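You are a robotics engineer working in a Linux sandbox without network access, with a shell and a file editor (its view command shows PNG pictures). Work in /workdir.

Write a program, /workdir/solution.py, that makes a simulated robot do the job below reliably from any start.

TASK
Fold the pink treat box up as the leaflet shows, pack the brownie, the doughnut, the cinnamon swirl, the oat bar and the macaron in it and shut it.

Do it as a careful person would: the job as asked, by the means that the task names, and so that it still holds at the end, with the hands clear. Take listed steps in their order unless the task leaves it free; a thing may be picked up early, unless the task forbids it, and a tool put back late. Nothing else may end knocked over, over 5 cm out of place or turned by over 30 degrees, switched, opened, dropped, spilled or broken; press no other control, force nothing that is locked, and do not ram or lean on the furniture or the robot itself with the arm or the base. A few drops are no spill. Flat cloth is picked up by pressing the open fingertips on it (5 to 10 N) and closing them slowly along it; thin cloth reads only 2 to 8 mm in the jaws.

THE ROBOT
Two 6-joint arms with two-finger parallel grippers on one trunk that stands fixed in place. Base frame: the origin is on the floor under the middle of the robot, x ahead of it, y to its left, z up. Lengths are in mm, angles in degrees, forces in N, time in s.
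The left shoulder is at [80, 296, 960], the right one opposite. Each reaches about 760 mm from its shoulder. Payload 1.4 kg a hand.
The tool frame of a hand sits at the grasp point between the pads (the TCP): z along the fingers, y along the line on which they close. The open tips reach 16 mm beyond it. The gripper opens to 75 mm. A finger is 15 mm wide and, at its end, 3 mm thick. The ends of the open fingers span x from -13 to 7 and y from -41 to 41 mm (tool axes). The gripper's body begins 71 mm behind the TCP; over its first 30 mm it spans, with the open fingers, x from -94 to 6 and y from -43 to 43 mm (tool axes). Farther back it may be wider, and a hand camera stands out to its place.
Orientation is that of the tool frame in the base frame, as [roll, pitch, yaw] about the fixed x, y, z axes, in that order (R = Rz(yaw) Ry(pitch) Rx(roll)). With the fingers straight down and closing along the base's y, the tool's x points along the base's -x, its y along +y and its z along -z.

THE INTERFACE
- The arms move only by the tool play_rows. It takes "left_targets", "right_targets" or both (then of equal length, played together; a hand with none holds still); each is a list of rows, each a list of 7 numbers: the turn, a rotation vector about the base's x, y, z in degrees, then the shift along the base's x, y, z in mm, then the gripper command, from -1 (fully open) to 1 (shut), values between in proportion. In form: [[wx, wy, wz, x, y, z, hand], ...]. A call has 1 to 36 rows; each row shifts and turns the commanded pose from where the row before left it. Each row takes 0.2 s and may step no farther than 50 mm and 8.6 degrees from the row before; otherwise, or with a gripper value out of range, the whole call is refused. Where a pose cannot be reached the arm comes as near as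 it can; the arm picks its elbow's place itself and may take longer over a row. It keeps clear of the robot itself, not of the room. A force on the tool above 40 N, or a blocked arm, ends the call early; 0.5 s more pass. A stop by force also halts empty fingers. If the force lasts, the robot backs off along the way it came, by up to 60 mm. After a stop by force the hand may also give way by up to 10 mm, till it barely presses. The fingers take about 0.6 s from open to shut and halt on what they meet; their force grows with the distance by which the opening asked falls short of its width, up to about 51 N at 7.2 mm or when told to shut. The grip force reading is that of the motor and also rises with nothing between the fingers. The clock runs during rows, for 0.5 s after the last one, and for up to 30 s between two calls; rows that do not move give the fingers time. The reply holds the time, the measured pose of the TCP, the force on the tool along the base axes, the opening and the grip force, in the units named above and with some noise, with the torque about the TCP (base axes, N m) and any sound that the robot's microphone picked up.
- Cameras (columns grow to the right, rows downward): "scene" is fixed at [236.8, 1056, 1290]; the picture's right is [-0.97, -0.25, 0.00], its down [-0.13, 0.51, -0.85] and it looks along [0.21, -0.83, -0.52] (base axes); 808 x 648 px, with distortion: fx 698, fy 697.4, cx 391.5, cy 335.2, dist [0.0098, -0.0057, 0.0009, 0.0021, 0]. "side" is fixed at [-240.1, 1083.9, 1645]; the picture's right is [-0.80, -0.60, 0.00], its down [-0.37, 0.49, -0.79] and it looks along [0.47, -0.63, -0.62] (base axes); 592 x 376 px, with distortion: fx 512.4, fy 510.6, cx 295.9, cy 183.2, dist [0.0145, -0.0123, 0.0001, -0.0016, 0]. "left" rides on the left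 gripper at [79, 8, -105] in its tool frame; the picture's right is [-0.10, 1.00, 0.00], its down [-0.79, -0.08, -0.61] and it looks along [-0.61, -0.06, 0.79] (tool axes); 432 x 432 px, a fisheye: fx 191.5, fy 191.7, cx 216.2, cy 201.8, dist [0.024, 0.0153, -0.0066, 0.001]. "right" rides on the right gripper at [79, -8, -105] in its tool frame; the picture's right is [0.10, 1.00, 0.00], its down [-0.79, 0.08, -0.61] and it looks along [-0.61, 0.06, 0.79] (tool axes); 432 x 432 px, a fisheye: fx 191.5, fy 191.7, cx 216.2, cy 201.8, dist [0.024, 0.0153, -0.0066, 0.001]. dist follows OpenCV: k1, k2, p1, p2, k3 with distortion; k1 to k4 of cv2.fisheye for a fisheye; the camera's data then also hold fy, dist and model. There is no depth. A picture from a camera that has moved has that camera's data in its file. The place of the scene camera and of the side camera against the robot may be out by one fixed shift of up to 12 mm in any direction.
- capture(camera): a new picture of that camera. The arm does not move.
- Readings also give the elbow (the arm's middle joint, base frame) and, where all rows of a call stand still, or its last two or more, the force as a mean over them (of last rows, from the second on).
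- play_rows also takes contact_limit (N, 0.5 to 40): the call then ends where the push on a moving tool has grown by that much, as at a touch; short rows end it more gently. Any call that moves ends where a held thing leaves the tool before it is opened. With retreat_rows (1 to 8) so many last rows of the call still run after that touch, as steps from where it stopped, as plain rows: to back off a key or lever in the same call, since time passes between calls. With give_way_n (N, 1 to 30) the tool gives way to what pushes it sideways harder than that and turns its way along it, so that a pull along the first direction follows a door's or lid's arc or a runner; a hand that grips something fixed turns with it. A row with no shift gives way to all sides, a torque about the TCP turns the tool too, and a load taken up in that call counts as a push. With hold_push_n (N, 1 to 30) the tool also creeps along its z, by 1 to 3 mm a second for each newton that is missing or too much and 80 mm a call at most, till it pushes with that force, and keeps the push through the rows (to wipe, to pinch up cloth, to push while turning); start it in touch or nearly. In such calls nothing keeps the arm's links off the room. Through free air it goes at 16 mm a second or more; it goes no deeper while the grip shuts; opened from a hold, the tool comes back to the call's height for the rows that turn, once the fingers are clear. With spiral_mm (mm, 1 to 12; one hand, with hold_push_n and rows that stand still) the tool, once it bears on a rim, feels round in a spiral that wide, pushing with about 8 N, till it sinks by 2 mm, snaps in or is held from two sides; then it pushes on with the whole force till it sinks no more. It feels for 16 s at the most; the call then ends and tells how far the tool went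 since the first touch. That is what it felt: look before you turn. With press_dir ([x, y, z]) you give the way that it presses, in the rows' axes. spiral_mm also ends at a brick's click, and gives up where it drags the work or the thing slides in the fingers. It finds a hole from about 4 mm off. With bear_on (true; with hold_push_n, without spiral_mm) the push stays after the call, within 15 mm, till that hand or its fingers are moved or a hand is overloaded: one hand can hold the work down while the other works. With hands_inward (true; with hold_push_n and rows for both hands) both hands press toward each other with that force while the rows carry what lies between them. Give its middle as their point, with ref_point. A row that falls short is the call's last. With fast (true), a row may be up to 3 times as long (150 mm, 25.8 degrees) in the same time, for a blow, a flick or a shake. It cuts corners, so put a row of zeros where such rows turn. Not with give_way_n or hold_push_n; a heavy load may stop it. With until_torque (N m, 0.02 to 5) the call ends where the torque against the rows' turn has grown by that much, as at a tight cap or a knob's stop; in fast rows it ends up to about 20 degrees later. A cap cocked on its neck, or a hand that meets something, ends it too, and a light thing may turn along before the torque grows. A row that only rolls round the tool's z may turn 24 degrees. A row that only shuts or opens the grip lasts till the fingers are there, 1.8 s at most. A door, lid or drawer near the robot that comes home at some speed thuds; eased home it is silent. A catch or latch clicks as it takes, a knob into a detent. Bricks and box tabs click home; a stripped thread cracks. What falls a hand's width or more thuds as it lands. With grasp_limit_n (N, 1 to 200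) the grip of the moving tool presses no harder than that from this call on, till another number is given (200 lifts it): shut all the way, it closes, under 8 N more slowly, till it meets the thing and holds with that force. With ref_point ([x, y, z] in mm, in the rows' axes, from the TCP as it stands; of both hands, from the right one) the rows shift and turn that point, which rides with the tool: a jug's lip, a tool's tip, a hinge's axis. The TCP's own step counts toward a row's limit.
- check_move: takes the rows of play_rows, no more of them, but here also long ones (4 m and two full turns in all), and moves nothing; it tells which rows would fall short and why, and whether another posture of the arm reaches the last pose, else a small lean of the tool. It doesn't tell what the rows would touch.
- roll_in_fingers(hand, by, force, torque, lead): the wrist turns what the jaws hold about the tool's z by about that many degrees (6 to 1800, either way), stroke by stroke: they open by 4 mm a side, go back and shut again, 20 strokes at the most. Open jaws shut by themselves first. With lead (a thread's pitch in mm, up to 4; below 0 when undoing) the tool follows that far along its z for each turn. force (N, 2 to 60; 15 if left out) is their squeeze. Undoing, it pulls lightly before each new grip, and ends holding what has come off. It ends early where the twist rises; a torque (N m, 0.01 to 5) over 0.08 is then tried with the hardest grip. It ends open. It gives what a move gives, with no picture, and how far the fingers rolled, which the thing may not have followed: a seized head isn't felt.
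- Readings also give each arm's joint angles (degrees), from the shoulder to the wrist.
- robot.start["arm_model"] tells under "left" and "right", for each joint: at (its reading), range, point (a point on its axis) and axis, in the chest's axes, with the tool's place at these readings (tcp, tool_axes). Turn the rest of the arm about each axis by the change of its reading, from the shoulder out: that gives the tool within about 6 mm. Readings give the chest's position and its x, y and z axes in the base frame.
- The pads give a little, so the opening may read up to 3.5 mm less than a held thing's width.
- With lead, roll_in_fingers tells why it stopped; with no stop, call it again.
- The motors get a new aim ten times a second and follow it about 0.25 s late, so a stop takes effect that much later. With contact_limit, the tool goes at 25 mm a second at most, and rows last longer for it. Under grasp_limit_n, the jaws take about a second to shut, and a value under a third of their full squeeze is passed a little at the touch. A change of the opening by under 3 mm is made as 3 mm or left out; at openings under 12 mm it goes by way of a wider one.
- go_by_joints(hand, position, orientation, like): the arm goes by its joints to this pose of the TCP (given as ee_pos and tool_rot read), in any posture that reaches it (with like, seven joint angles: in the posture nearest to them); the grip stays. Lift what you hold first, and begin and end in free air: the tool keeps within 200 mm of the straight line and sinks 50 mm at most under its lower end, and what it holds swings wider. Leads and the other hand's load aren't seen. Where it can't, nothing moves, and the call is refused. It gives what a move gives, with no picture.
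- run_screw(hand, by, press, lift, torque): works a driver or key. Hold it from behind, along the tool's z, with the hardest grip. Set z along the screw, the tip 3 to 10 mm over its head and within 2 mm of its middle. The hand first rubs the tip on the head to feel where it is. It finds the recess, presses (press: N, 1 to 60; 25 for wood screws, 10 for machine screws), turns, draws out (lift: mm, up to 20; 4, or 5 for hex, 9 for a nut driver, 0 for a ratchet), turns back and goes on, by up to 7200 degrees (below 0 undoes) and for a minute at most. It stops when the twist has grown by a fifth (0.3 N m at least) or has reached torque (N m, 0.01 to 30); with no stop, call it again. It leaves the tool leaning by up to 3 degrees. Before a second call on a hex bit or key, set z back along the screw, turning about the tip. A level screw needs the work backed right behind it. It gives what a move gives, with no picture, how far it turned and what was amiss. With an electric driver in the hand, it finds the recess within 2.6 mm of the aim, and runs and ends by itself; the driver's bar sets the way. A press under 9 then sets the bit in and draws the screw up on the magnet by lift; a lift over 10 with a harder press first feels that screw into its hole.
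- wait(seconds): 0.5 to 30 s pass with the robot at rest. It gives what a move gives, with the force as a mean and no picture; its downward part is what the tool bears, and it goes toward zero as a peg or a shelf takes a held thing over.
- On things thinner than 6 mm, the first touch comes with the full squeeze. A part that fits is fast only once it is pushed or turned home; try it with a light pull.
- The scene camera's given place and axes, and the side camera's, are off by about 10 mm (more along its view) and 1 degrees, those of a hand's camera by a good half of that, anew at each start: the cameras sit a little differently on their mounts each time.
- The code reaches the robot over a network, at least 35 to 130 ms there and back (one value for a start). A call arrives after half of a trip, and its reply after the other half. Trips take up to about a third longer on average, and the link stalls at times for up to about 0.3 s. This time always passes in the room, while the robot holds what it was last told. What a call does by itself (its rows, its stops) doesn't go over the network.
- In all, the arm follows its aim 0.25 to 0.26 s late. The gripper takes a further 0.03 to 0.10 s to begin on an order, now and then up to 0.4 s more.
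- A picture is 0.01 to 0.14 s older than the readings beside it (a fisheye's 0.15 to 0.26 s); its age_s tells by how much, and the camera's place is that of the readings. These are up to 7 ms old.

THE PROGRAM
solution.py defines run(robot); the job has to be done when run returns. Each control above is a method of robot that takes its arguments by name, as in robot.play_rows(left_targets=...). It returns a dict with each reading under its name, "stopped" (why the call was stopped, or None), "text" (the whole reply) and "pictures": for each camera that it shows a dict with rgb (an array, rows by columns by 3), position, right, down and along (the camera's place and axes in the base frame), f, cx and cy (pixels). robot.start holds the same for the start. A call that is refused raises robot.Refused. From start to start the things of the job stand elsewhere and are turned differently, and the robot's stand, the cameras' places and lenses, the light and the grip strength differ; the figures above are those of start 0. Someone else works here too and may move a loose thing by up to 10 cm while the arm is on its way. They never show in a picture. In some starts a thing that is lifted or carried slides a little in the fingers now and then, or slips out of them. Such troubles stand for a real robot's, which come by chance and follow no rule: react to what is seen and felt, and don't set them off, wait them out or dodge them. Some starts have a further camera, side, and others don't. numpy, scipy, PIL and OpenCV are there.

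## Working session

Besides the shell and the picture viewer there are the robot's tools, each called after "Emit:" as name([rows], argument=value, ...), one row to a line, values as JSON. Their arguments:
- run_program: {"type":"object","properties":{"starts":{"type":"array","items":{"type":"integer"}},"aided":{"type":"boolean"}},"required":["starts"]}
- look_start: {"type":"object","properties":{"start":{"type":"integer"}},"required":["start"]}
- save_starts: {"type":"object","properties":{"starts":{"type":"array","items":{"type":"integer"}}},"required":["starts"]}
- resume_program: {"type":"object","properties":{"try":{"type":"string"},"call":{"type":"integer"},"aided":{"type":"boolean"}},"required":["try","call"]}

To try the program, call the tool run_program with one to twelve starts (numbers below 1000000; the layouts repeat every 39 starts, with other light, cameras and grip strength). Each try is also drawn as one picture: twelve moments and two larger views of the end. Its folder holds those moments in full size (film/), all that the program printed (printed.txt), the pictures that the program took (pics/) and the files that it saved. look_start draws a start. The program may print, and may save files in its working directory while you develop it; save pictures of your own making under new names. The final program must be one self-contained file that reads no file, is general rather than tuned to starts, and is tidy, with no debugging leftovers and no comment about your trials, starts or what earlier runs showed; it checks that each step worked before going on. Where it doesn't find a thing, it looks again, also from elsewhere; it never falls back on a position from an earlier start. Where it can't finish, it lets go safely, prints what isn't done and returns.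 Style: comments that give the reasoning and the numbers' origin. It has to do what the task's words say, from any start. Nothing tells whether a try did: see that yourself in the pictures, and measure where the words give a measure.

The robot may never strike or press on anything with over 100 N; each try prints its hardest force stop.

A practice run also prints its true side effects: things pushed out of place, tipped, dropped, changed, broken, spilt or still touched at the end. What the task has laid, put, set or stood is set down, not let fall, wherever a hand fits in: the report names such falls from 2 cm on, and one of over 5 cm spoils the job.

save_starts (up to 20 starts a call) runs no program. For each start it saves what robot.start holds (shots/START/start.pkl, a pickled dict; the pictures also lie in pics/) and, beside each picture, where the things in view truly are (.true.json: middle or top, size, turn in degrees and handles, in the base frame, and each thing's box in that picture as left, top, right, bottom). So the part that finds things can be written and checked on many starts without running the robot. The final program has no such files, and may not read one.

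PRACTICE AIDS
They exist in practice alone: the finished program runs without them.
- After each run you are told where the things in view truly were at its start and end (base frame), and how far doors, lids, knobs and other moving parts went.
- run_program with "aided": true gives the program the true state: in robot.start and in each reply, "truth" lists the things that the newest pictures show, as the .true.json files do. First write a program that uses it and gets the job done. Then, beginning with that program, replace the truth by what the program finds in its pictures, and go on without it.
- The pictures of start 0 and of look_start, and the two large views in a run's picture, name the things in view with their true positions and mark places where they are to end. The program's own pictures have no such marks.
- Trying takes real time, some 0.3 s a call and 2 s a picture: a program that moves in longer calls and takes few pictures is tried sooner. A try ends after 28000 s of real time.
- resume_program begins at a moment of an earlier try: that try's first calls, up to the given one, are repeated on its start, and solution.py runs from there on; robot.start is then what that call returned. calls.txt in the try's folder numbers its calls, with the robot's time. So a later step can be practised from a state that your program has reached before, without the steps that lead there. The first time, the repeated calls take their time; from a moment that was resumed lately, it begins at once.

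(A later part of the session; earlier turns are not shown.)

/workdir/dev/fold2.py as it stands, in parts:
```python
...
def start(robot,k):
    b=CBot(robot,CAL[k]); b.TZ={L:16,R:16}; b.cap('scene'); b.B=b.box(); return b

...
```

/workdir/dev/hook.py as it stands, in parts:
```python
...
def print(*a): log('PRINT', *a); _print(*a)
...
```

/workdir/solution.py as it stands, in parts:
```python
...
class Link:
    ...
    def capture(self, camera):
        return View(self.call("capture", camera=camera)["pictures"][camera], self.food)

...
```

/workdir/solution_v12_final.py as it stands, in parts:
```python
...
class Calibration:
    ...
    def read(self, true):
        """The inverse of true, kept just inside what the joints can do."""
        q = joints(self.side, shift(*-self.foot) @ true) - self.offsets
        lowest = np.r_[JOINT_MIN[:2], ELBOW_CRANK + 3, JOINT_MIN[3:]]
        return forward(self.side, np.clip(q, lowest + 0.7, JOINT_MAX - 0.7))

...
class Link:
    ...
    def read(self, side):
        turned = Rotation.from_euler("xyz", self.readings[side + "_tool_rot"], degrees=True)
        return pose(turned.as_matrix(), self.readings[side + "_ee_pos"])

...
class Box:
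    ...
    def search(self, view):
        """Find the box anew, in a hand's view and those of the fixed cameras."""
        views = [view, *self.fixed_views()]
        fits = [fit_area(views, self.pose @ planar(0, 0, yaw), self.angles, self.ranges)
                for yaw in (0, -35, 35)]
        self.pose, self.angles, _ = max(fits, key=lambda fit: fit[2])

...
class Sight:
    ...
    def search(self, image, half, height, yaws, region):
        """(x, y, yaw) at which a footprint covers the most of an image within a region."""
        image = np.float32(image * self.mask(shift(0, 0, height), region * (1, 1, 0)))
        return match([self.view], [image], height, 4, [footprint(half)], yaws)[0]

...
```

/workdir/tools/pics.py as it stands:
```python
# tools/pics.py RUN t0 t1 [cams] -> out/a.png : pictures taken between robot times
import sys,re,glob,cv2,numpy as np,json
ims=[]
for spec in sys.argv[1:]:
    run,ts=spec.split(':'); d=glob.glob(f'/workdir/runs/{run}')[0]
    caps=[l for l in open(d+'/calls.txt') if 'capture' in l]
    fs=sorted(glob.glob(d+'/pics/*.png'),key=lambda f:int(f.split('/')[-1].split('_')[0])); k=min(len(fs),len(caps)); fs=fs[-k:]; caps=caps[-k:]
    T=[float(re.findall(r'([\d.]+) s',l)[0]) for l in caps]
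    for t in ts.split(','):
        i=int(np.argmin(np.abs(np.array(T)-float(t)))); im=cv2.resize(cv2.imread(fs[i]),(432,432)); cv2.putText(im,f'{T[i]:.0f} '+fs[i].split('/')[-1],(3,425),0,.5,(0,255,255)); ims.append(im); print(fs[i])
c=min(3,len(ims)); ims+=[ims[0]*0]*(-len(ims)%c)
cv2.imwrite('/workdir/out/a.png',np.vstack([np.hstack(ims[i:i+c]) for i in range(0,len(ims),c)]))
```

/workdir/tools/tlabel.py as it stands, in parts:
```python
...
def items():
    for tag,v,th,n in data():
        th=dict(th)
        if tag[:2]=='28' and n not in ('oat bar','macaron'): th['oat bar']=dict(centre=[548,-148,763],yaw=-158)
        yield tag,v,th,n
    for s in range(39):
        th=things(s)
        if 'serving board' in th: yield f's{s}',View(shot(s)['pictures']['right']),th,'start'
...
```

```bash
cd /workdir && sed -n 575,768p solution.py
```

```text
class Link:
    """The robot, with its newest readings and the sounds heard so far."""

    def __init__(self, robot):
        self.robot, self.readings, self.sounds = robot, robot.start, ""
        self.food = False                           # whether treats may lie in or over the box
        self.lose_commands()

    def read(self, side):
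        turned = Rotation.from_euler("xyz", self.readings[side + "_tool_rot"], degrees=True)
        return pose(turned.as_matrix(), self.readings[side + "_ee_pos"])

    def lose_commands(self):
        """After a stop both arms are commanded to where they are, give or take some millimetres."""
        self.commands, self.adrift = {side: self.read(side) for side in MOUNT}, set(MOUNT)

    def call(self, control, **arguments):
        try:
            reply = getattr(self.robot, control)(**arguments)
        except self.robot.Refused as refusal:
            raise Stopped(str(refusal)) from refusal
        if "left_ee_pos" in reply:
            self.readings = reply
        self.sounds += str(reply.get("heard", ""))
        return reply

    def capture(self, camera):
        return View(self.call("capture", camera=camera)["pictures"][camera], self.food)

    def wait(self, seconds):
        self.call("wait", seconds=seconds)


class Arm:
    """One arm, moved in true poses by way of its calibration."""

    def __init__(self, link, side):
        self.link, self.side, self.calibration = link, side, Calibration(side)
        self.target, self.opening = self.now, self.gap

    def reading(self, name):
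        return self.link.readings[f"{self.side}_{name}"]

    @property
    def read(self):
        return self.link.read(self.side)

    @property
    def now(self):
        return self.calibration.true(self.read)

    @property
    def gap(self):
        return self.reading("finger_gap")

    @property
    def pressing(self):
        """How hard the hand presses down."""
        return self.reading("ft_force")[2]

    def margin(self, T):
        """Positive where the arm can take a pose: the degrees left, with 2 mm counting as one."""
        q, stretch = solve(self.side, shift(*-self.calibration.foot) @ T)
        q = q - self.calibration.offsets
        return min(*(q - JOINT_MIN), *(JOINT_MAX - q), stretch / 2,
                   trunk_clearance(self.side, forward(self.side, q)) / 2)

    def trim(self, asked, wanted):
        """The next push to ask for: near the trunk the arm is up to twice as stiff as reckoned."""
        return np.clip(asked + np.clip(0.6 * (wanted - self.pressing), -8, 9), -6, wanted + 7)

    def view(self):
        self.link.wait(0.5)                         # a picture is older than the readings beside it
        view = self.link.capture(self.side)
        view.pose = self.calibration.camera(self.read, view.pose)
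        return view

    def rows_to(self, target, opening, pace, twirl):
        """The rows that take the commanded pose to a true pose.

        Near full stretch the elbow has to turn much faster, and would set the hand swinging."""
        def remaining():
            return np.r_[rotvec(goal @ inv(command)), (goal - command)[:3, 3]]

        self.target, self.opening = target, opening
        command, goal = self.link.commands[self.side], self.calibration.read(target)
        elbow = abs(joints(self.side, goal)[2] - joints(self.side, command)[2])
        count = max(1, norm(remaining()[:3]) / twirl, max(norm(remaining()[3:]), 3 * elbow) / pace)
        for left in range(int(np.ceil(count)), 0, -1):
            row = np.round(remaining() / left, 1)           # as the robot rounds them
            command[:] = pose(turn(row[:3]) @ command[:3, :3], command[:3, 3] + row[3:])
            yield np.r_[row, np.clip(1 - 2 * opening / OPEN, -1, 1)].tolist()

    def follow(self, way, pace=25.0, twirl=7.0, squeeze=None):
        """Go through (pose, opening) pairs, by at most pace mm and twirl degrees a row."""
        legs, rows = zip(*[(leg, row) for leg, stop in enumerate(way)
                           for row in self.rows_to(*stop, pace, twirl)])
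        limit, gap = {"grasp_limit_n": squeeze} if squeeze else {}, self.gap
        for i in range(0, len(rows), 36):
            reply = self.link.call("play_rows", **{self.side + "_targets": list(rows[i:i + 36])},
                                   **limit)
            why = reply["stopped"] or next((reply[k] for k in reply if "out of reach" in k), None)
            if why:
                self.link.lose_commands()
                # What only yields or slides in the jaws counts as lost too.  The opening tells
                # whether it is: at once for a treat, and in check_grip for card.
                eased = re.search(r"row (\d+).*held thing left", why)
                if not eased or self.link.food and abs(self.gap - gap) > 2:
                    raise Stopped(f"{self.side} arm: {why}")
                return self.follow(way[legs[:i + int(eased[1])][-1]:], pace, twirl)

    def move(self, target, opening=None, rows=1, **options):
        """Go to a pose, and stay there for the rest of the rows."""
        self.follow([(target, self.opening if opening is None else opening)] * rows, **options)

    def check_grip(self, what, least, most):
        """Wait until the jaws have come to rest, and see that they hold something that thick."""
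        for _ in range(6):
            before = self.gap
            self.move(self.target)
            if abs(self.gap - before) < 0.4:
                break
        if not least < self.gap < most:
            raise Stopped(f"the {what} is not between the fingers")

    def above(self, T, height):
        """The pose with the tips over T's at that height, as upright as the reach allows."""
        tips = np.maximum(apply(T, TIP), (-np.inf, -np.inf, TABLE + height))
        upright = Rotation.align_vectors([-EZ], [T[:3, 2]])[0].as_matrix() @ T[:3, :3]
        outward = bearing(tips - MOUNT[self.side])
        options = [tool_at(hanging(yaw, lean, outward) @ DOWN @ upright, tips)
                   for lean in range(0, 61, 5) for yaw in (0, -8, 8, -16, 16, -30, 30)]
        return max(options, key=lambda option: min(9, self.margin(option)))

    def travel(self, target, opening, height=80, pace=45, squeeze=200):
        """Up to a height over the table, across and down to the target."""
        stations = [self.now, self.above(self.now, height), self.above(target, height), target]
        way = []
        for leg, (a, b) in enumerate(zip(stations, stations[1:])):
            # Turning joint by joint never crosses a limit; the tips are kept on their line.
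            qa, qb = joints(self.side, a), joints(self.side, b)
            for k in np.linspace(0, 1, int(np.abs(qb - qa).max() / 7.5) + 2)[1:]:
                T = forward(self.side, qa + k * (qb - qa))
                off = apply((1 - k) * a + k * b - T, TIP)
                T = shift(*(np.maximum(off, 0) * EZ if leg == 1 else off)) @ T
                short = 10 - trunk_clearance(self.side, self.calibration.read(T))
                way.append((shift(np.clip(short, 0, 40) * (k < 1), 0, 0) @ T,
                            opening if leg else self.opening))
            # The hand cuts corners, so from among the walls it is seen to rise over them first.
            if leg == 0 and apply(a, TIP)[2] - TABLE < 62 < height:
                self.follow(way, pace, 8.3, squeeze)
                way = []
                if apply(self.now, TIP)[2] - TABLE < 62:
                    raise Stopped(f"the {self.side} hand does not rise")
        self.follow(way, pace, 8.3, squeeze)

    def park(self):
        """Out of the way of the other arm and of the cameras."""
        rest = vec(320, 440, 950) if self.side == "left" else vec(300, -400, 930)
        if norm(apply(self.now, TIP) - rest) > 30:
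            self.travel(tool_at(hanging(), rest), OPEN, 150)

    def anchor(self):
        """In free air, make the commanded pose known again: rows only ever add to it.

        A stop shifts it, and so may a long, hard push."""
        if self.side in self.link.adrift or norm((self.now - self.target)[:3, 3]) > 3:
            here = self.calibration.read(self.now)
            angles = Rotation.from_matrix(here[:3, :3]).as_euler("xyz", degrees=True)
            self.link.call("go_by_joints", hand=self.side, position=here[:3, 3].tolist(),
                           orientation=angles.tolist(), like=self.reading("joint angles"))
            self.link.commands[self.side] = here
            self.link.adrift.discard(self.side)

    def withdraw(self):
        """Let go, back out along the fingers (or else upward) and move away from the other hand."""
        aside = shift(0, np.sign(MOUNT[self.side][1] - self.now[1, 3]) * 70, 0)
        for _ in range(3):
            with suppress(Stopped):
                if apply(self.now, TIP)[2] < TABLE + 110:
                    gap = min(OPEN, self.gap + 25) if self.gap > 1 else 0   # wider, they bend walls
                    self.move(self.now @ shift(0, 0, -4), gap, rows=3, squeeze=200)
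                    raised = shift(0, 0, 25) @ self.now
                    out = raised @ shift(0, 0, -45)
                    self.move(out if self.margin(out) > 0 else self.above(raised, 75), pace=12)
                self.move(self.above(aside @ self.now, 130))
                return self.anchor()
            with suppress(Stopped):
                self.anchor()



# ----------------------------------------------------------------- keeping track of the box
```

```bash
cd /workdir && python3 tools/pics.py '137_start291:1056.2,1070.2,1073,1106.4,1112.3,1125.7,1128.4,1157.7,1163.5,1176.8,1190.8,1193.5' >/dev/null; python3 - <<'E'
import cv2
im=cv2.imread('/workdir/out/a.png'); cv2.imwrite('/workdir/out/a.png',cv2.resize(im,None,fx=.85,fy=.85,interpolation=cv2.INTER_AREA))
E
sed -n 651,712p runs/137_start291/calls.txt | awk '{printf "%s:%s:%s ",$1,$2,substr($4,1,4)}'; echo; sed -n '/^# ====/,$p' dev/hook.py | head -90
```

```text
651:1070.2:capt 652:1071.7:play 653:1072.8:wait 654:1073.0:capt 655:1075.2:play 656:1078.7:play 657:1079.5:play 658:1080.5:play 659:1081.4:play 660:1084.9:play 661:1085.8:play 662:1086.6:play 663:1087.4:go_b 664:1088.3:play 665:1089.1:play 666:1091.4:play 667:1093.5:play 668:1094.7:play 669:1095.9:play 670:1097.8:play 671:1099.2:play 672:1100.7:play 673:1105.2:play 674:1106.3:wait 675:1106.4:capt 676:1106.6:capt 677:1106.8:capt 678:1111.1:play 679:1112.2:wait 680:1112.3:capt 681:1118.7:play 682:1123.6:play 683:1124.4:play 684:1125.6:wait 685:1125.7:capt 686:1127.1:play 687:1128.3:wait 688:1128.4:capt 689:1130.6:play 690:1134.8:play 691:1136.2:play 692:1137.0:play 693:1137.8:play 694:1138.7:play 695:1140.9:play 696:1143.4:play 697:1145.4:play 698:1146.7:play 699:1147.9:play 700:1149.7:play 701:1151.2:play 702:1152.6:play 703:1156.5:play 704:1157.6:wait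 705:1157.7:capt 706:1157.9:capt 707:1158.0:capt 708:1162.3:play 709:1163.4:wait 710:1163.5:capt 711:1170.3:play 712:1174.7:play 
# ======================================================================= DEV ONLY (logging)
import sys, pickle, glob, os, traceback, time
np.set_printoptions(precision=0, suppress=True, linewidth=250)
SH = {n: ''.join(w[0] for w in n.split()).upper() for n in PANELS}; SH.update({'lid': 'LID', 'flap': 'FL'})
TN = {n: 'pink treat box ' + {'flap': 'lid flap', 'left wing': 'left lid wing', 'right wing': 'right lid wing'}.get(n, n) for n in PANELS}
class D: truth = {}; calls = 0; job = None; last = {}; views = []; t = 0
_print = print
class Failed(Exception): pass
def log(*a):
    with open('log.txt', 'a') as f: _print(f'{D.t:.0f}', *a, file=f)
def print(*a): log('PRINT', *a); _print(*a)
def f0(v, n=0): return ','.join(f'{x:.{n}f}' for x in v)
def tplace():
    b = D.truth.get('pink treat box'); return vec(*b['centre'][:2], b['yaw']) if b else None
def tstate():
    if not D.truth: return ''
    b = D.truth['pink treat box']; s = f"| {f0(tplace())}" + (f" z{b['centre'][2]:.0f}" if b['centre'][2] > 742.5 else '')
    for n in PANELS:
        a = D.truth.get(TN[n], {}).get('now')
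        if a is not None and abs(a - D.last.get(n, 0)) >= 2: s += f' {SH[n]}={a:.0f}'; D.last[n] = a
    return s
def caller():
    f = sys._getframe(2)
    while f.f_code.co_name in ('move', 'travel', 'approach', 'check_grip', '_follow', '_look', 'look', '<lambda>'): f = f.f_back
    return f'{f.f_code.co_name}+{f.f_lineno - f.f_code.co_firstlineno}'
_call = Link.call
def call(self, control, **kw):
    D.calls += 1; r = _call(self, control, **kw); D.t = r.get('time', D.t)
    D.truth.update({t['name']: t for t in r.get('truth') or []})
    for k, v in r.items():
        if not (k.startswith(('left_', 'right_', 'chest', 'stop')) or 'joints allow' in k or k in ('text', 'time', 'truth', 'pictures', 'arm_model', 'taken')): log('  !', k, ':', str(v)[:200])
    return r
Link.call = call
_fol = Arm.follow
def _follow(self, way, *a, **kw):
    try: _fol(self, way, *a, **kw)
    finally:
        B = D.job.box.pose if D.job.box else np.eye(4); tr = sys._getframe(1).f_code.co_name == 'travel'
        m = min(self.margin(T) for T, _ in way)
        log(('  t ' if tr else '  m ') + self.side[0], caller(), f'p{f0(apply(inv(B) @ self.now, TIP))} e{f0(B[:3, :3].T @ apply(self.now - way[-1][0], TIP))} F{f0(B[:3, :3].T @ self.reading("ft_force"))} g{self.gap:.1f}/{self.reading("gripper_force"):.0f}' + (f' m{m:.0f}' if m < 1 else ''), tstate())
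Arm.follow = _follow
_tr = View.track
def track(self, box, angles, ranges, *a):
    r = _tr(self, box, angles, ranges, *a); D.fit = (r[2], self.agreement(r[0], r[1]), r[0][2, 3] - TABLE)
    D.views.append(dict(t=D.t, png=cv2.imencode('.png', self.data['rgb'])[1], data={k: v for k, v in self.data.items() if k != 'rgb'}, pose=self.pose, box=box, angles=dict(angles), ranges=ranges, result=(r[0], dict(r[1]), r[2]), truth=dict(D.truth)))
    return r
View.track = track
_lk = Box.look
def _look(self, arm):
    d = -1; ranges = self.ranges
    try: d = _lk(self, arm); return d
    finally:
        log('  look', arm.side[0], caller(), f'#{len(D.views) - 1} d{d:.0f} n{D.fit[0]} a{D.fit[1]:.2f} z{D.fit[2]:.1f}', 'err ' + f0(self.place - tplace(), 1) if D.truth else f0(self.place),
            *[f"{SH[n]}={self.angles[n]:.0f}" + (f"({D.truth[TN[n]]['now']:.0f})" if TN[n] in D.truth else '') for n in ranges or {}])
Box.look = _look
def terr(t):
    g = D.truth.get(t.name)
    if t.pose is None: return t.name[0] + '-'
    return t.name[0] + (f0(t.pose[:3, 3] - g['centre'] + (0, 0, t.height / 2)) + (f"/{(yaw_of(t.pose) - g['yaw'] + t.symmetry / 2) % t.symmetry - t.symmetry / 2:.0f}" if len(t.half) > 1 else '') if g else f0(t.pose[:3, 3]))
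_fit = Sight.fit; D.q = {}
def fit_(self, t, *a): r = _fit(self, t, *a); D.q[t.name] = r[1]; return r
Sight.fit = fit_
_up = Packer.update
def update_(self, sight, treats, *a):
    r = _up(self, sight, treats, *a); log('  treats', f'c{D.calls}', *[f'{terr(t)}({"+" if t in r else "?"}{D.q[t.name]:.2f})' for t in treats]); return r
Packer.update = update_
DROPS = {}; OFF = {'oat bar': 9} if os.path.exists('/workdir/dev/off') else {}
D.sights = []
_si = Sight.__init__
def si_(self, arm, ignored=()):
    _si(self, arm, ignored); P = D.job.packer
    D.sights.append(dict(t=D.t, png=cv2.imencode('.png', self.view.data['rgb'])[1], data={k: v for k, v in self.view.data.items() if k != 'rgb'}, pose=self.view.pose, now=arm.now, gap=arm.gap, ignored=[(t.name, t.pose) for t in ignored], board=P.board, box=P.box.pose, truth=dict(D.truth)))
Sight.__init__ = si_
_sv = Packer.survey
def sv_(self):
    _sv(self); g = D.truth.get('serving board'); log('  board', f0(place_of(self.board)), f0([*g['centre'][:2], g['yaw']]) if g else '')
    if D.t > TMAX: raise Failed('time')
Packer.survey = sv_
TMAX = 1e9
_put = Packer.put
def put_(self, treat, arm, grip, goal):
    if treat.name in DROPS and self.in_box(apply(self.box.pose, goal[:3, 3])):
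        y = DROPS.pop(treat.name); T = shift(0, y - goal[1, 3], 72) @ self.release(treat, arm, grip, goal)[1]
        arm.travel(self.box.pose @ T, 0, 92, pace=25, squeeze=GENTLE)
        arm.move(arm.target, OPEN, rows=4); arm.move(shift(0, 25, 0) @ arm.target); raise Stopped(f'TEST drop at {y}')
    if treat.name in OFF and self.in_box(apply(self.box.pose, goal[:3, 3])): goal = shift(OFF.pop(treat.name), 0, 0) @ goal
    r = _put(self, treat, arm, grip, goal); log('  lies', treat.name, f0(place_of(r))); return r
Packer.put = put_
def inbox():
    if not D.truth: return ''
```

View /workdir/out/a.png

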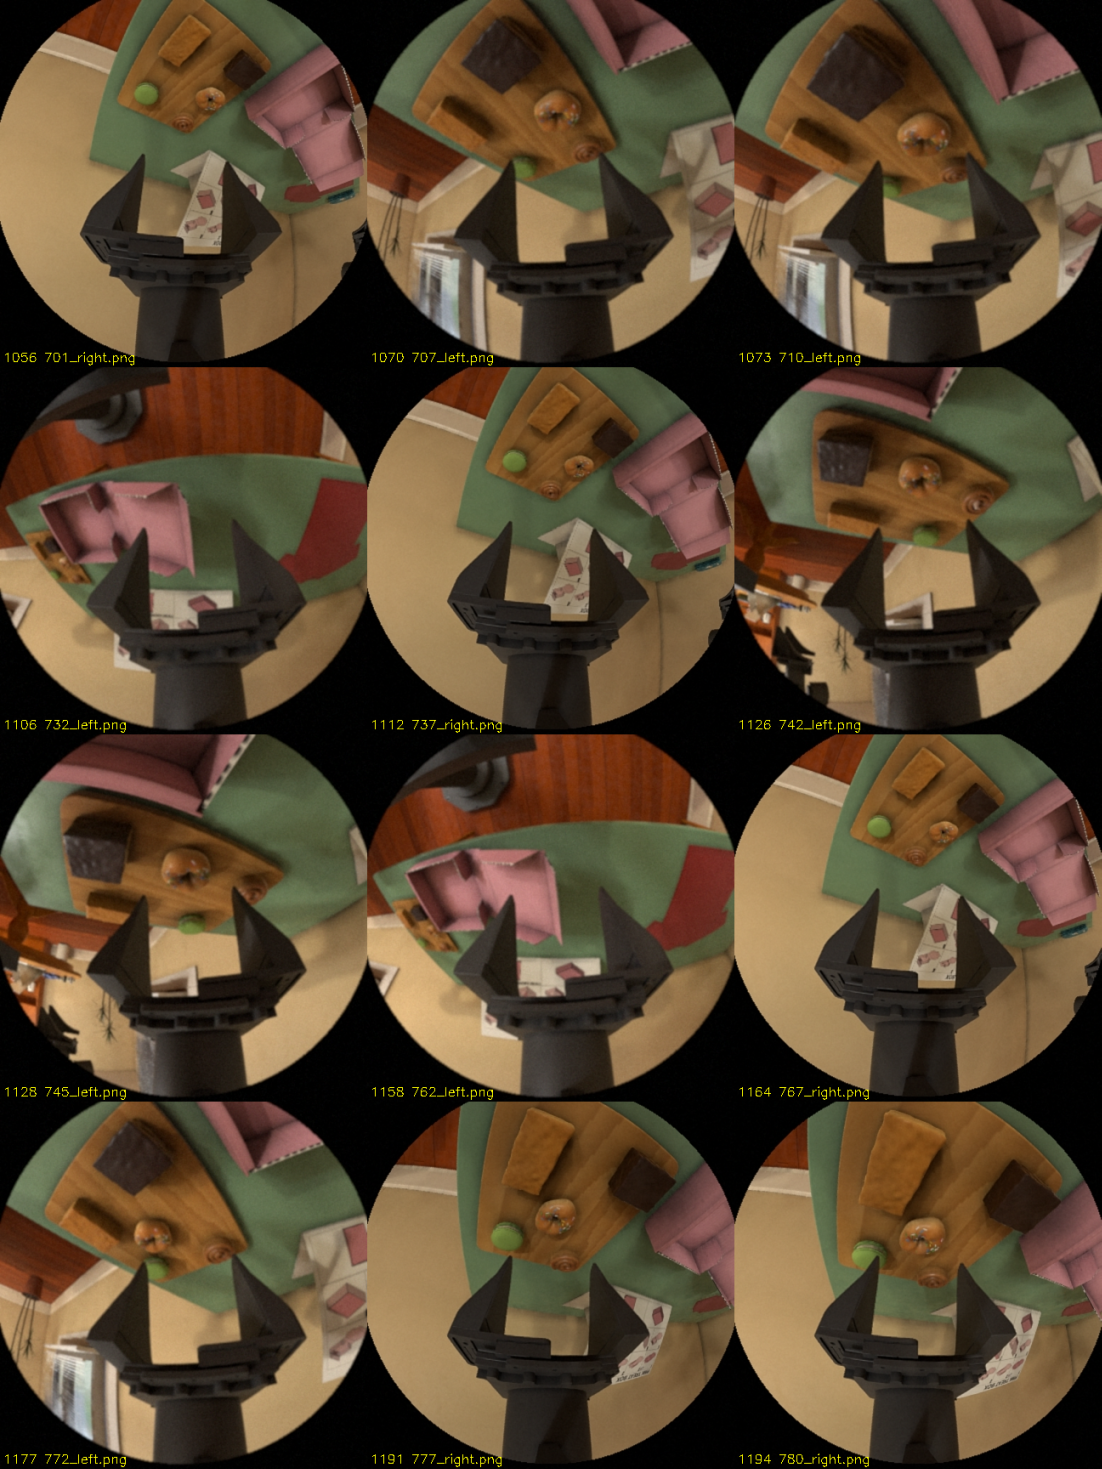

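```bash
cd /workdir && cat > dev/peek.py <<'E'
def show(r):
    print(r.get('time'), *[f"{k}={r[k]}" for k in ('left_ee_pos','left_tool_rot','left_finger_gap','left_gripper_force','left_ft_force','left_joint angles','stopped','heard') if k in r])
def run(robot):
    show(robot.start); print(robot.start.get('text','')[:260].replace('\n',' | '))
    r=robot.capture(camera='left')
    print([{k:v for k,v in t.items() if k not in('box',)} for t in r.get('truth',[]) if t['name']=='doughnut'])
E
cp dev/peek.py solution.py
```

```text
(no output)
```

Emit:
resume_program(try="137_start291", call=662, aided=true)

```text
start 291: the program ran to its end; ended at 1087 s after 1 calls; force stops 0; side effects: doughnut broken; doughnut is still touched; picture: runs/138_start291/film.png
truly, at the start (base frame, mm): pink treat box middle [505.0, 288.0, 741.0], turned 33.0 degrees; brownie middle [454.0, 19.0, 766.0], turned -87.0 degrees; pink treat box inside top [504.0, 289.0, 743.0], turned 33.0 degrees; doughnut middle [539.0, 17.0, 763.0], turned -91.0 degrees; cinnamon swirl middle [624.0, 15.0, 763.0], turned -51.0 degrees; oat bar middle [475.0, -84.0, 763.0], turned -4.0 degrees; macaron middle [595.0, -87.0, 764.0], turned -91.0 degrees; pink treat box left side middle [403.0, 220.0, 741.0], turned to 0.0 degrees (shut 90.0, open 0.0); pink treat box left back ear middle [345.0, 308.0, 741.0], turned to 0.0 degrees (shut 90.0, open 0.0); pink treat box left front ear middle [461.0, 132.0, 741.0], turned to -0.0 degrees (shut 90.0, open 0.0); pink treat box left lid wing middle [296.0, 401.0, 741.0], turned to 0.0 degrees (shut 90.0, open 0.0); pink treat box back wall middle [447.0, 376.0, 741.0], turned to -0.0 degrees (shut 90.0, open 0.0); pink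 treat box front wall middle [564.0, 200.0, 741.0], turned to -0.0 degrees (shut 90.0, open 0.0); pink treat box lid middle [392.0, 460.0, 741.0], turned to -0.0 degrees (shut 90.0, open 0.0); pink treat box wall top middle [580.0, 175.0, 741.0], turned to -0.0 degrees (shut 90.0, open 0.0); pink treat box inner wall middle [596.0, 150.0, 741.0], turned to -0.0 degrees (shut 90.0, open 0.0)
truly, at the end (base frame, mm): pink treat box middle [410.0, 167.0, 741.0], turned 0.0 degrees; brownie middle [454.0, 19.0, 766.0], turned -87.0 degrees; pink treat box inside top [410.0, 169.0, 743.0], turned 0.0 degrees; doughnut middle [536.0, 19.0, 837.0], turned -90.0 degrees; cinnamon swirl middle [624.0, 15.0, 763.0], turned -51.0 degrees; oat bar middle [475.0, -84.0, 763.0], turned -4.0 degrees; macaron middle [595.0, -87.0, 764.0], turned -91.0 degrees; serving board middle [536.0, -38.0, 746.0], turned -91.0 degrees; pink treat box right front ear middle [478.0, 92.0, 768.0], turned to 89.6 degrees (shut 90.0, open 0.0); pink treat box wall top middle [411.0, 91.0, 795.0], turned to 88.5 degrees (shut 90.0, open 0.0); pink treat box front wall middle [411.0, 88.0, 768.0], turned to 89.5 degrees (shut 90.0, open 0.0); pink treat box inner wall middle [411.0, 95.0, 769.0], turned to 90.8 degrees (shut 90.0, open 0.0); pink treat box right side middle [507.0, 168.0, 768.0], turned to 89.6 degrees (shut 90.0, open 0.0); pink treat box left front ear middle [343.0, 91.0, 768.0], turned to 89.6 degrees (shut 90.0, open 0.0); pink treat box right back ear middle [478.0, 244.0, 768.0], turned to 88.4 degrees (shut 90.0, open 0.0); pink treat box left side middle [314.0, 167.0, 768.0], turned to 89.6 degrees (shut 90.0, open 0.0)
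truly, parts that move: pink treat box left side turns from 90 (shut) to 0 (open) degrees: 0 at the start, 0 to 134.8 on the way, 89.6 at the end; pink treat box left back ear turns from 90 (shut) to 0 (open) degrees: 0 at the start, -0.7 to 153.6 on the way, 87.9 at the end; pink treat box left front ear turns from 90 (shut) to 0 (open) degrees: -0 at the start, -0.7 to 154 on the way, 89.6 at the end; pink treat box left lid wing turns from 90 (shut) to 0 (open) degrees: 0 at the start, 0 to 159.5 on the way, 94.5 at the end; pink treat box back wall turns from 90 (shut) to 0 (open) degrees: -0 at the start, -0.9 to 68.5 on the way, 27.1 at the end; pink treat box front wall turns from 90 (shut) to 0 (open) degrees: -0 at the start, -0.1 to 90.8 on the way, 89.5 at the end; pink treat box lid turns from 90 (shut) to 0 (open) degrees: -0 at the start, -0.5 to 2.4 on the way, -0.5 at the end; pink treat box wall top turns from 90 (shut) to 0 (open) degrees: -0 at the start, -0 to 94 on the way, 88.5 at the end
1086.6 left_ee_pos=[534.2, 23.6, 848.5] left_tool_rot=[179.7, 20.4, 149.0] left_finger_gap=35.5 left_gripper_force=7.1 left_ft_force=[3.5, -2.7, 0.5] left_joint angles=[30.3, 62.6, 0.0, 39.4, 57.6, 90.1, -0.6] stopped=None
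time: 1086.6 | left_ee_pos: [534.2, 23.6, 848.5] | left_tool_rot: [179.7, 20.4, 149.0] | left_ft_force: [3.5, -2.7, 0.5] | left_mean force: [3.14, -1.63, -0.26] | left_ft_torque: [0.04, 0.02, -0.02] | left_finger_gap: 35.5 | left_gripper_force: 7.1 | left_joint angles: [30.3,
[{'name': 'doughnut', 'centre': [536.0, 19.0, 837.0], 'size': [52.0, 52.0, 23.0], 'yaw': -90.0, 'tilt': 12, 'foot_top_z': [818.0, 855.0]}]
```

```bash
cd /workdir; cp solution_v12_final.py solution.py; ls runs | tail -1
```

```text
138_start291
```

```bash
cd /workdir && python3 - <<'E'
import glob,re,collections
rows=collections.defaultdict(list)
for f in sorted(glob.glob('runs/*/log.txt')):
    L=open(f).read().split('\n'); cur=None
    i=0
    while i<len(L):
        if re.search(r' m [lr] pick\+3 ',L[i]) :
            # name from the previous one-treat look
            name=None
            for j in range(i-1,max(0,i-6),-1):
                m=re.search(r'treats c\d+ ([mcdob])',L[j])
                if m: name=m[1]; break
            seq=[]; j=i
            while j<len(L) and (re.search(r' (pick|put)\+',L[j]) or '  !' in L[j] or 'look' in L[j]):
                m=re.search(r' ([lr]) (pick|put)\+(\d+) .* g([\d.]+)/(-?\d+)',L[j])
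                if m and len(seq)<9: seq.append(f'{m[4]}/{m[5]}')
                j+=1
            rows[name].append((f.split('/')[1],L[i].split()[2],seq)); i=j
        i+=1
for n,r in rows.items():
    import numpy as np
    g=np.array([float(s[1].split('/')[0]) for _,_,s in r if len(s)>5]); h=np.array([float(s[5].split('/')[0]) for _,_,s in r if len(s)>5]); F=np.array([float(s[5].split('/')[1]) for _,_,s in r if len(s)>5])
    if len(g): print(n,len(g),'gap',np.percentile(g,[0,10,50,90,100]).round(1),'later change',np.percentile(h-g,[0,3,10,50,100]).round(1),'F',np.percentile(F,[0,10,50,90,100]))
for r in rows['d'][-22:]: print(r[0],r[1],*r[2])
E
```

```text
c 56 gap [42.2 48.8 50.8 51.7 51.9] later change [0.  0.  0.  0.  0.3] F [2. 3. 4. 7. 9.]
m 53 gap [40.3 40.9 41.4 42.2 42.5] later change [-7.6  0.   0.   0.   0.3] F [0.  3.2 7.  8.  8. ]
d 57 gap [39.1 42.5 44.  45.4 49.7] later change [-49.7  -0.6   0.    0.    0.2] F [ 2.  3.  4.  5. 45.]
o 59 gap [35.9 37.8 38.3 38.9 39.3] later change [0. 0. 0. 0. 0.] F [2. 3. 7. 8. 8.]
b 52 gap [41.5 42.2 42.5 43.3 44.9] later change [-0.4 -0.1  0.   0.   0. ] F [2. 3. 4. 5. 6.]
None 9 gap [37.7 38.  41.8 46.2 50.2] later change [0.  0.  0.  0.  0.2] F [4.  4.  5.  7.2 8. ]
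128_start13 r 44.0/4 44.0/4 44.0/4 44.0/4 44.0/4 44.0/4 44.0/4 44.0/4 44.0/4
128_start20 r 42.4/4 42.4/3 42.4/4 42.4/4 42.4/4 42.4/4 10.9/0
128_start20 r 44.8/3 44.8/3 44.8/3 44.8/3 44.8/3 44.8/3 44.8/3 44.8/3 44.8/3
128_start27 r 45.1/4 45.1/3 36.2/0
128_start27 r 44.0/5 44.0/6 44.0/5 44.0/5 44.0/5 44.0/5
128_start27 r 0.0/0 0.0/0
128_start27 r 0.0/0 0.0/0
128_start27 r 0.0/0 0.0/0
128_start27 r 0.5/0 0.5/0
128_start34 r 43.8/4 43.8/4 43.8/4 43.8/4 43.8/4 43.8/4 43.8/3 43.8/3 43.8/3
128_start5 r 43.0/5 43.0/5 43.0/6 43.0/6 43.0/5 43.0/5
128_start9 r 43.5/4 43.9/4 43.9/4 43.9/4 43.9/4 43.9/4 43.9/5 43.9/4 43.9/4
129_start15 l 44.4/3 44.4/3 44.4/3 44.4/3 44.4/3 44.1/3
129_start15 l 42.3/4 42.3/4 34.3/0
129_start15 l 49.7/3 49.7/3 33.2/0 21.3/0 8.4/0 0.0/45 0.0/45
129_start15 l 47.9/3 47.6/3 47.6/2 47.6/3 47.6/3 47.6/3 47.6/3 47.6/3 47.6/2
129_start27 r 45.4/3 45.4/3 45.4/3 45.4/3 45.4/3 45.4/3 45.4/3 45.4/3 45.4/3
129_start3 r 39.1/6 39.1/5 39.1/5 39.1/6 39.1/5 39.1/6 10.2/0
129_start3 r 43.5/4 43.5/4 43.5/4 43.5/5 43.5/5 43.5/5 43.5/5 43.5/5 43.5/4
129_start30 r 43.8/4 43.8/4 43.8/4 43.8/4 43.8/4 43.8/4
129_start30 r 47.7/3 47.5/2 47.5/3 47.5/2 47.7/3 47.7/2 47.7/2 47.7/3 47.5/3
129_start9 r 43.9/4 43.9/4 43.9/4 43.9/4 43.9/3 43.9/3 43.9/3 43.9/4 43.9/3
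```

```bash
cd /workdir && python3 - <<'E'
import cv2,glob,numpy as np
f=sorted(glob.glob('runs/138_start291/pics/*left.png'))[-1]
a=cv2.resize(cv2.imread(f)[110:290,130:310],(450,450),interpolation=cv2.INTER_CUBIC)
b=cv2.resize(cv2.imread('runs/137_start291/pics/710_left.png')[70:250,140:320],(450,450),interpolation=cv2.INTER_CUBIC)
cv2.imwrite('out/a.png',np.uint8(255*(np.hstack([b,a])/255.)**.7))
E
```

```text
(no output)
```

View /workdir/out/a.png

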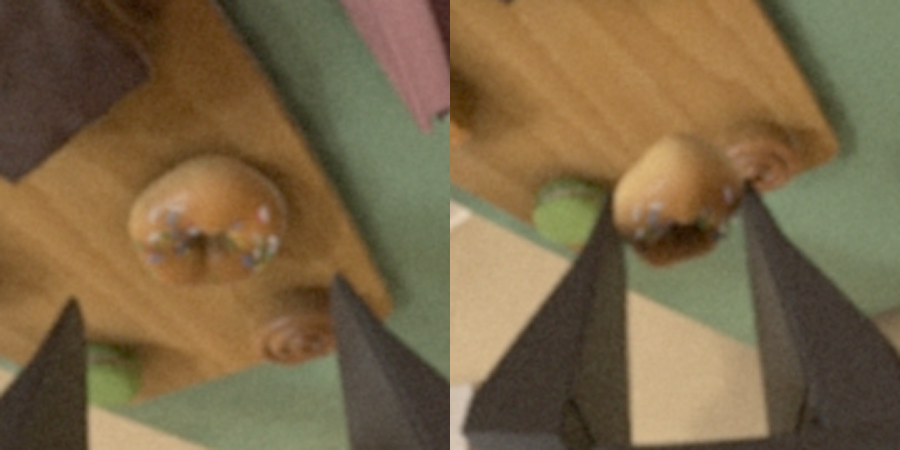

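```bash
cd /workdir && cat > dev/grip_exp.py <<'E'
def run(robot):
    S={'t':robot.start['time']}
    def go(dz,n,opening,tag,**kw):
        r=robot.play_rows(left_targets=[[0,0,0,0,0,round(dz/n,1),1-2*opening/75]]*n,**kw)
        s=f"{tag} {r['time']-S['t']:.1f}s {r['left_finger_gap']}/{r['left_gripper_force']}"+(' STOP' if r['stopped'] else '')
        S['t']=r['time']; S['r']=r
        return s
    z0=robot.start['left_ee_pos'][2]-79
    def down(opening):
        return go(z0-S['r']['left_ee_pos'][2],6,opening,'dn')
    S['r']=robot.start
    print(down(0), go(0,4,72,'open',grasp_limit_n=200))
    for floor in (0,0,0,0,0,40,40,40,40,43,43):
        out=[go(0,6,floor,'cl',grasp_limit_n=4),go(0,1,floor,'k'),go(15,1,floor,'15'),go(0,1,floor,'k'),go(65,5,floor,'80'),go(0,1,floor,'k'),down(floor)]
        go(0,4,72,'open',grasp_limit_n=200)
        print(floor,*out,sep=' | ')
    go(80,6,72,'up')
    print('empty',go(0,6,40,'cl',grasp_limit_n=4),go(0,1,40,'k'),go(10,1,40,'k'))
E
cp dev/grip_exp.py solution.py
```

```text
(no output)
```

Emit:
resume_program(try="137_start291", call=662, aided=true)

```text
start 291: the program ran to its end; ended at 1235 s after 94 calls; force stops 0; side effects: doughnut broken; picture: runs/139_start291/film.png
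truly, at the start (base frame, mm): pink treat box middle [505.0, 288.0, 741.0], turned 33.0 degrees; brownie middle [454.0, 19.0, 766.0], turned -87.0 degrees; pink treat box inside top [504.0, 289.0, 743.0], turned 33.0 degrees; doughnut middle [539.0, 17.0, 763.0], turned -91.0 degrees; cinnamon swirl middle [624.0, 15.0, 763.0], turned -51.0 degrees; oat bar middle [475.0, -84.0, 763.0], turned -4.0 degrees; macaron middle [595.0, -87.0, 764.0], turned -91.0 degrees; pink treat box left side middle [403.0, 220.0, 741.0], turned to 0.0 degrees (shut 90.0, open 0.0); pink treat box left back ear middle [345.0, 308.0, 741.0], turned to 0.0 degrees (shut 90.0, open 0.0); pink treat box left front ear middle [461.0, 132.0, 741.0], turned to -0.0 degrees (shut 90.0, open 0.0); pink treat box left lid wing middle [296.0, 401.0, 741.0], turned to 0.0 degrees (shut 90.0, open 0.0); pink treat box back wall middle [447.0, 376.0, 741.0], turned to -0.0 degrees (shut 90.0, open 0.0); pink treat box front wall middle [564.0, 200.0, 741.0], turned to -0.0 degrees (shut 90.0, open 0.0); pink treat box lid middle [392.0, 460.0, 741.0], turned to -0.0 degrees (shut 90.0, open 0.0); pink treat box wall top middle [580.0, 175.0, 741.0], turned to -0.0 degrees (shut 90.0, open 0.0); pink treat box inner wall middle [596.0, 150.0, 741.0], turned to -0.0 degrees (shut 90.0, open 0.0)
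truly, at the end (base frame, mm): pink treat box middle [410.0, 167.0, 741.0], turned 0.0 degrees; brownie middle [454.0, 19.0, 766.0], turned -87.0 degrees; pink treat box inside top [410.0, 169.0, 743.0], turned 0.0 degrees; doughnut middle [542.0, 16.0, 763.0], turned -86.0 degrees; cinnamon swirl middle [624.0, 15.0, 763.0], turned -51.0 degrees; oat bar middle [475.0, -84.0, 763.0], turned -4.0 degrees; macaron middle [595.0, -87.0, 764.0], turned -91.0 degrees; pink treat box right front ear middle [478.0, 92.0, 768.0], turned to 89.6 degrees (shut 90.0, open 0.0); serving board middle [536.0, -38.0, 746.0], turned -91.0 degrees; pink treat box wall top middle [411.0, 91.0, 795.0], turned to 88.5 degrees (shut 90.0, open 0.0); pink treat box front wall middle [411.0, 88.0, 768.0], turned to 89.5 degrees (shut 90.0, open 0.0); pink treat box inner wall middle [411.0, 95.0, 769.0], turned to 90.8 degrees (shut 90.0, open 0.0); pink treat box right side middle [507.0, 168.0, 768.0], turned to 89.6 degrees (shut 90.0, open 0.0); pink treat box right back ear middle [478.0, 244.0, 768.0], turned to 88.4 degrees (shut 90.0, open 0.0); pink treat box left side middle [314.0, 167.0, 768.0], turned to 89.6 degrees (shut 90.0, open 0.0); pink treat box back wall middle [410.0, 270.0, 754.0], turned to 27.1 degrees (shut 90.0, open 0.0)
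truly, parts that move: pink treat box left side turns from 90 (shut) to 0 (open) degrees: 0 at the start, 0 to 89.6 on the way, 89.6 at the end; pink treat box left back ear turns from 90 (shut) to 0 (open) degrees: 0 at the start, 0 to 0 on the way, 0 at the end; pink treat box left front ear turns from 90 (shut) to 0 (open) degrees: -0 at the start, -0 to -0 on the way, -0 at the end; pink treat box left lid wing turns from 90 (shut) to 0 (open) degrees: 0 at the start, 0 to 0 on the way, 0 at the end; pink treat box back wall turns from 90 (shut) to 0 (open) degrees: -0 at the start, -0 to 27.1 on the way, 27.1 at the end; pink treat box front wall turns from 90 (shut) to 0 (open) degrees: -0 at the start, -0 to 89.5 on the way, 89.5 at the end; pink treat box lid turns from 90 (shut) to 0 (open) degrees: -0 at the start, -0 to -0 on the way, -0 at the end; pink treat box wall top turns from 90 (shut) to 0 (open) degrees: -0 at the start, -0 to 88.5 on the way, 88.5 at the end
dn 1.8s 35.5/7.4 open 2.1s 72.2/0.1
0 | cl 3.6s 38.4/3.2 | k 0.9s 38.4/3.4 | 15 0.8s 38.4/3.0 | k 0.8s 38.4/3.1 | 80 1.7s 38.4/3.5 | k 0.8s 38.4/3.3 | dn 1.9s 38.6/3.9
0 | cl 3.6s 38.9/3.0 | k 0.8s 38.9/3.3 | 15 0.9s 38.9/3.2 | k 0.8s 38.9/3.0 | 80 2.6s 35.5/6.9 | k 0.9s 35.5/6.7 | dn 1.8s 35.5/7.1
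0 | cl 4.4s 36.0/3.6 | k 0.8s 36.5/5.2 | 15 0.8s 36.5/5.5 | k 0.9s 36.5/5.7 | 80 1.6s 36.5/5.5 | k 0.8s 36.5/5.9 | dn 1.9s 36.5/5.5
0 | cl 3.8s 38.9/3.5 | k 0.9s 38.9/3.1 | 15 0.8s 38.9/2.9 | k 0.9s 38.9/3.0 | 80 1.7s 38.9/3.1 | k 0.8s 38.9/3.3 | dn 1.9s 38.9/3.5
0 | cl 3.7s 38.9/3.7 | k 0.8s 38.9/3.0 | 15 0.8s 38.9/3.3 | k 0.9s 38.9/3.1 | 80 1.6s 38.9/3.3 | k 0.8s 38.9/3.3 | dn 1.9s 38.9/3.5
40 | cl 4.2s 40.3/1.8 STOP | k 0.9s 40.3/1.9 | 15 0.8s 40.3/1.7 | k 0.8s 40.3/1.6 | 80 1.7s 40.3/1.5 | k 0.8s 40.3/1.7 | dn 1.8s 40.3/1.1
40 | cl 3.2s 39.4/1.3 STOP | k 0.8s 40.1/1.0 | 15 0.9s 39.8/0.7 | k 0.8s 39.8/0.9 | 80 1.6s 39.8/1.4 | k 1.0s 39.8/1.1 | dn 1.8s 39.8/1.4
40 | cl 3.1s 38.4/6.1 STOP | k 1.4s 40.3/0.1 | 15 1.4s 40.1/0.0 | k 0.8s 40.1/0.0 | 80 1.6s 40.1/0.0 | k 0.9s 40.1/0.0 | dn 1.8s 40.6/2.5
40 | cl 3.1s 34.6/6.8 STOP | k 0.8s 40.3/0.9 | 15 0.9s 40.3/0.7 | k 0.8s 40.3/1.0 | 80 1.6s 40.3/0.8 | k 0.9s 40.3/1.0 | dn 1.8s 40.3/1.5
43 | cl 3.7s 41.3/0.6 | k 0.8s 41.3/0.3 | 15 0.8s 41.3/0.3 | k 0.9s 41.3/0.3 | 80 1.6s 41.3/0.3 | k 0.8s 41.3/0.6 | dn 1.8s 41.3/0.8
43 | cl 3.6s 42.5/0.3 | k 0.8s 42.5/0.4 | 15 0.9s 42.5/0.0 | k 0.8s 42.5/0.6 | 80 1.6s 42.5/0.3 | k 0.9s 42.5/0.5 | dn 1.9s 42.5/0.5
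empty cl 3.8s 38.4/0.0 k 0.8s 38.4/0.0 k 0.9s 38.4/0.2
```

```bash
cd /workdir; cp solution_v12_final.py solution.py; ls runs | tail -1
```

```text
139_start291
```

```bash
cd /workdir && cat > dev/grip_exp.py <<'E'
def run(robot):
    S={'t':robot.start['time'],'r':robot.start}
    def go(dz,n,opening,dx=0,dy=0,wz=0,**kw):
        r=robot.play_rows(left_targets=[[0,0,round(wz/n,1),round(dx/n,1),round(dy/n,1),round(dz/n,1),1-2*opening/75]]*n,**kw)
        S['r']=r
        return (r['left_finger_gap'],r['left_gripper_force'],bool(r['stopped']))
    z0=robot.start['left_ee_pos'][2]-79
    def down(opening): return go(z0-S['r']['left_ee_pos'][2],6,opening)
    def cycles(name,limits):
        for lim in limits:
            out=[go(0,6,0,grasp_limit_n=lim),go(0,1,0),go(40,4,0),go(0,8,0),down(0)]
            go(0,3,74,grasp_limit_n=200)
            print(name,lim,' '.join(f"{g}/{f}{'!' if s else ''}" for g,f,s in out))
    down(0); go(0,4,74,grasp_limit_n=200)
    cycles('d',(1,1.5,2,2,2,2.5,2.5,2.5,3,3,3,3))
    go(50,4,74); go(0,10,74,wz=-70); down(74)
    cycles('d70',(1,2,2,2.5,3,3,4,4))
    go(50,4,74); go(0,14,74,dx=-85,dy=2,wz=104); down(74)
    cycles('b',(2,3,3,4,4))
E
cp dev/grip_exp.py solution.py
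```

```text
(no output)
```

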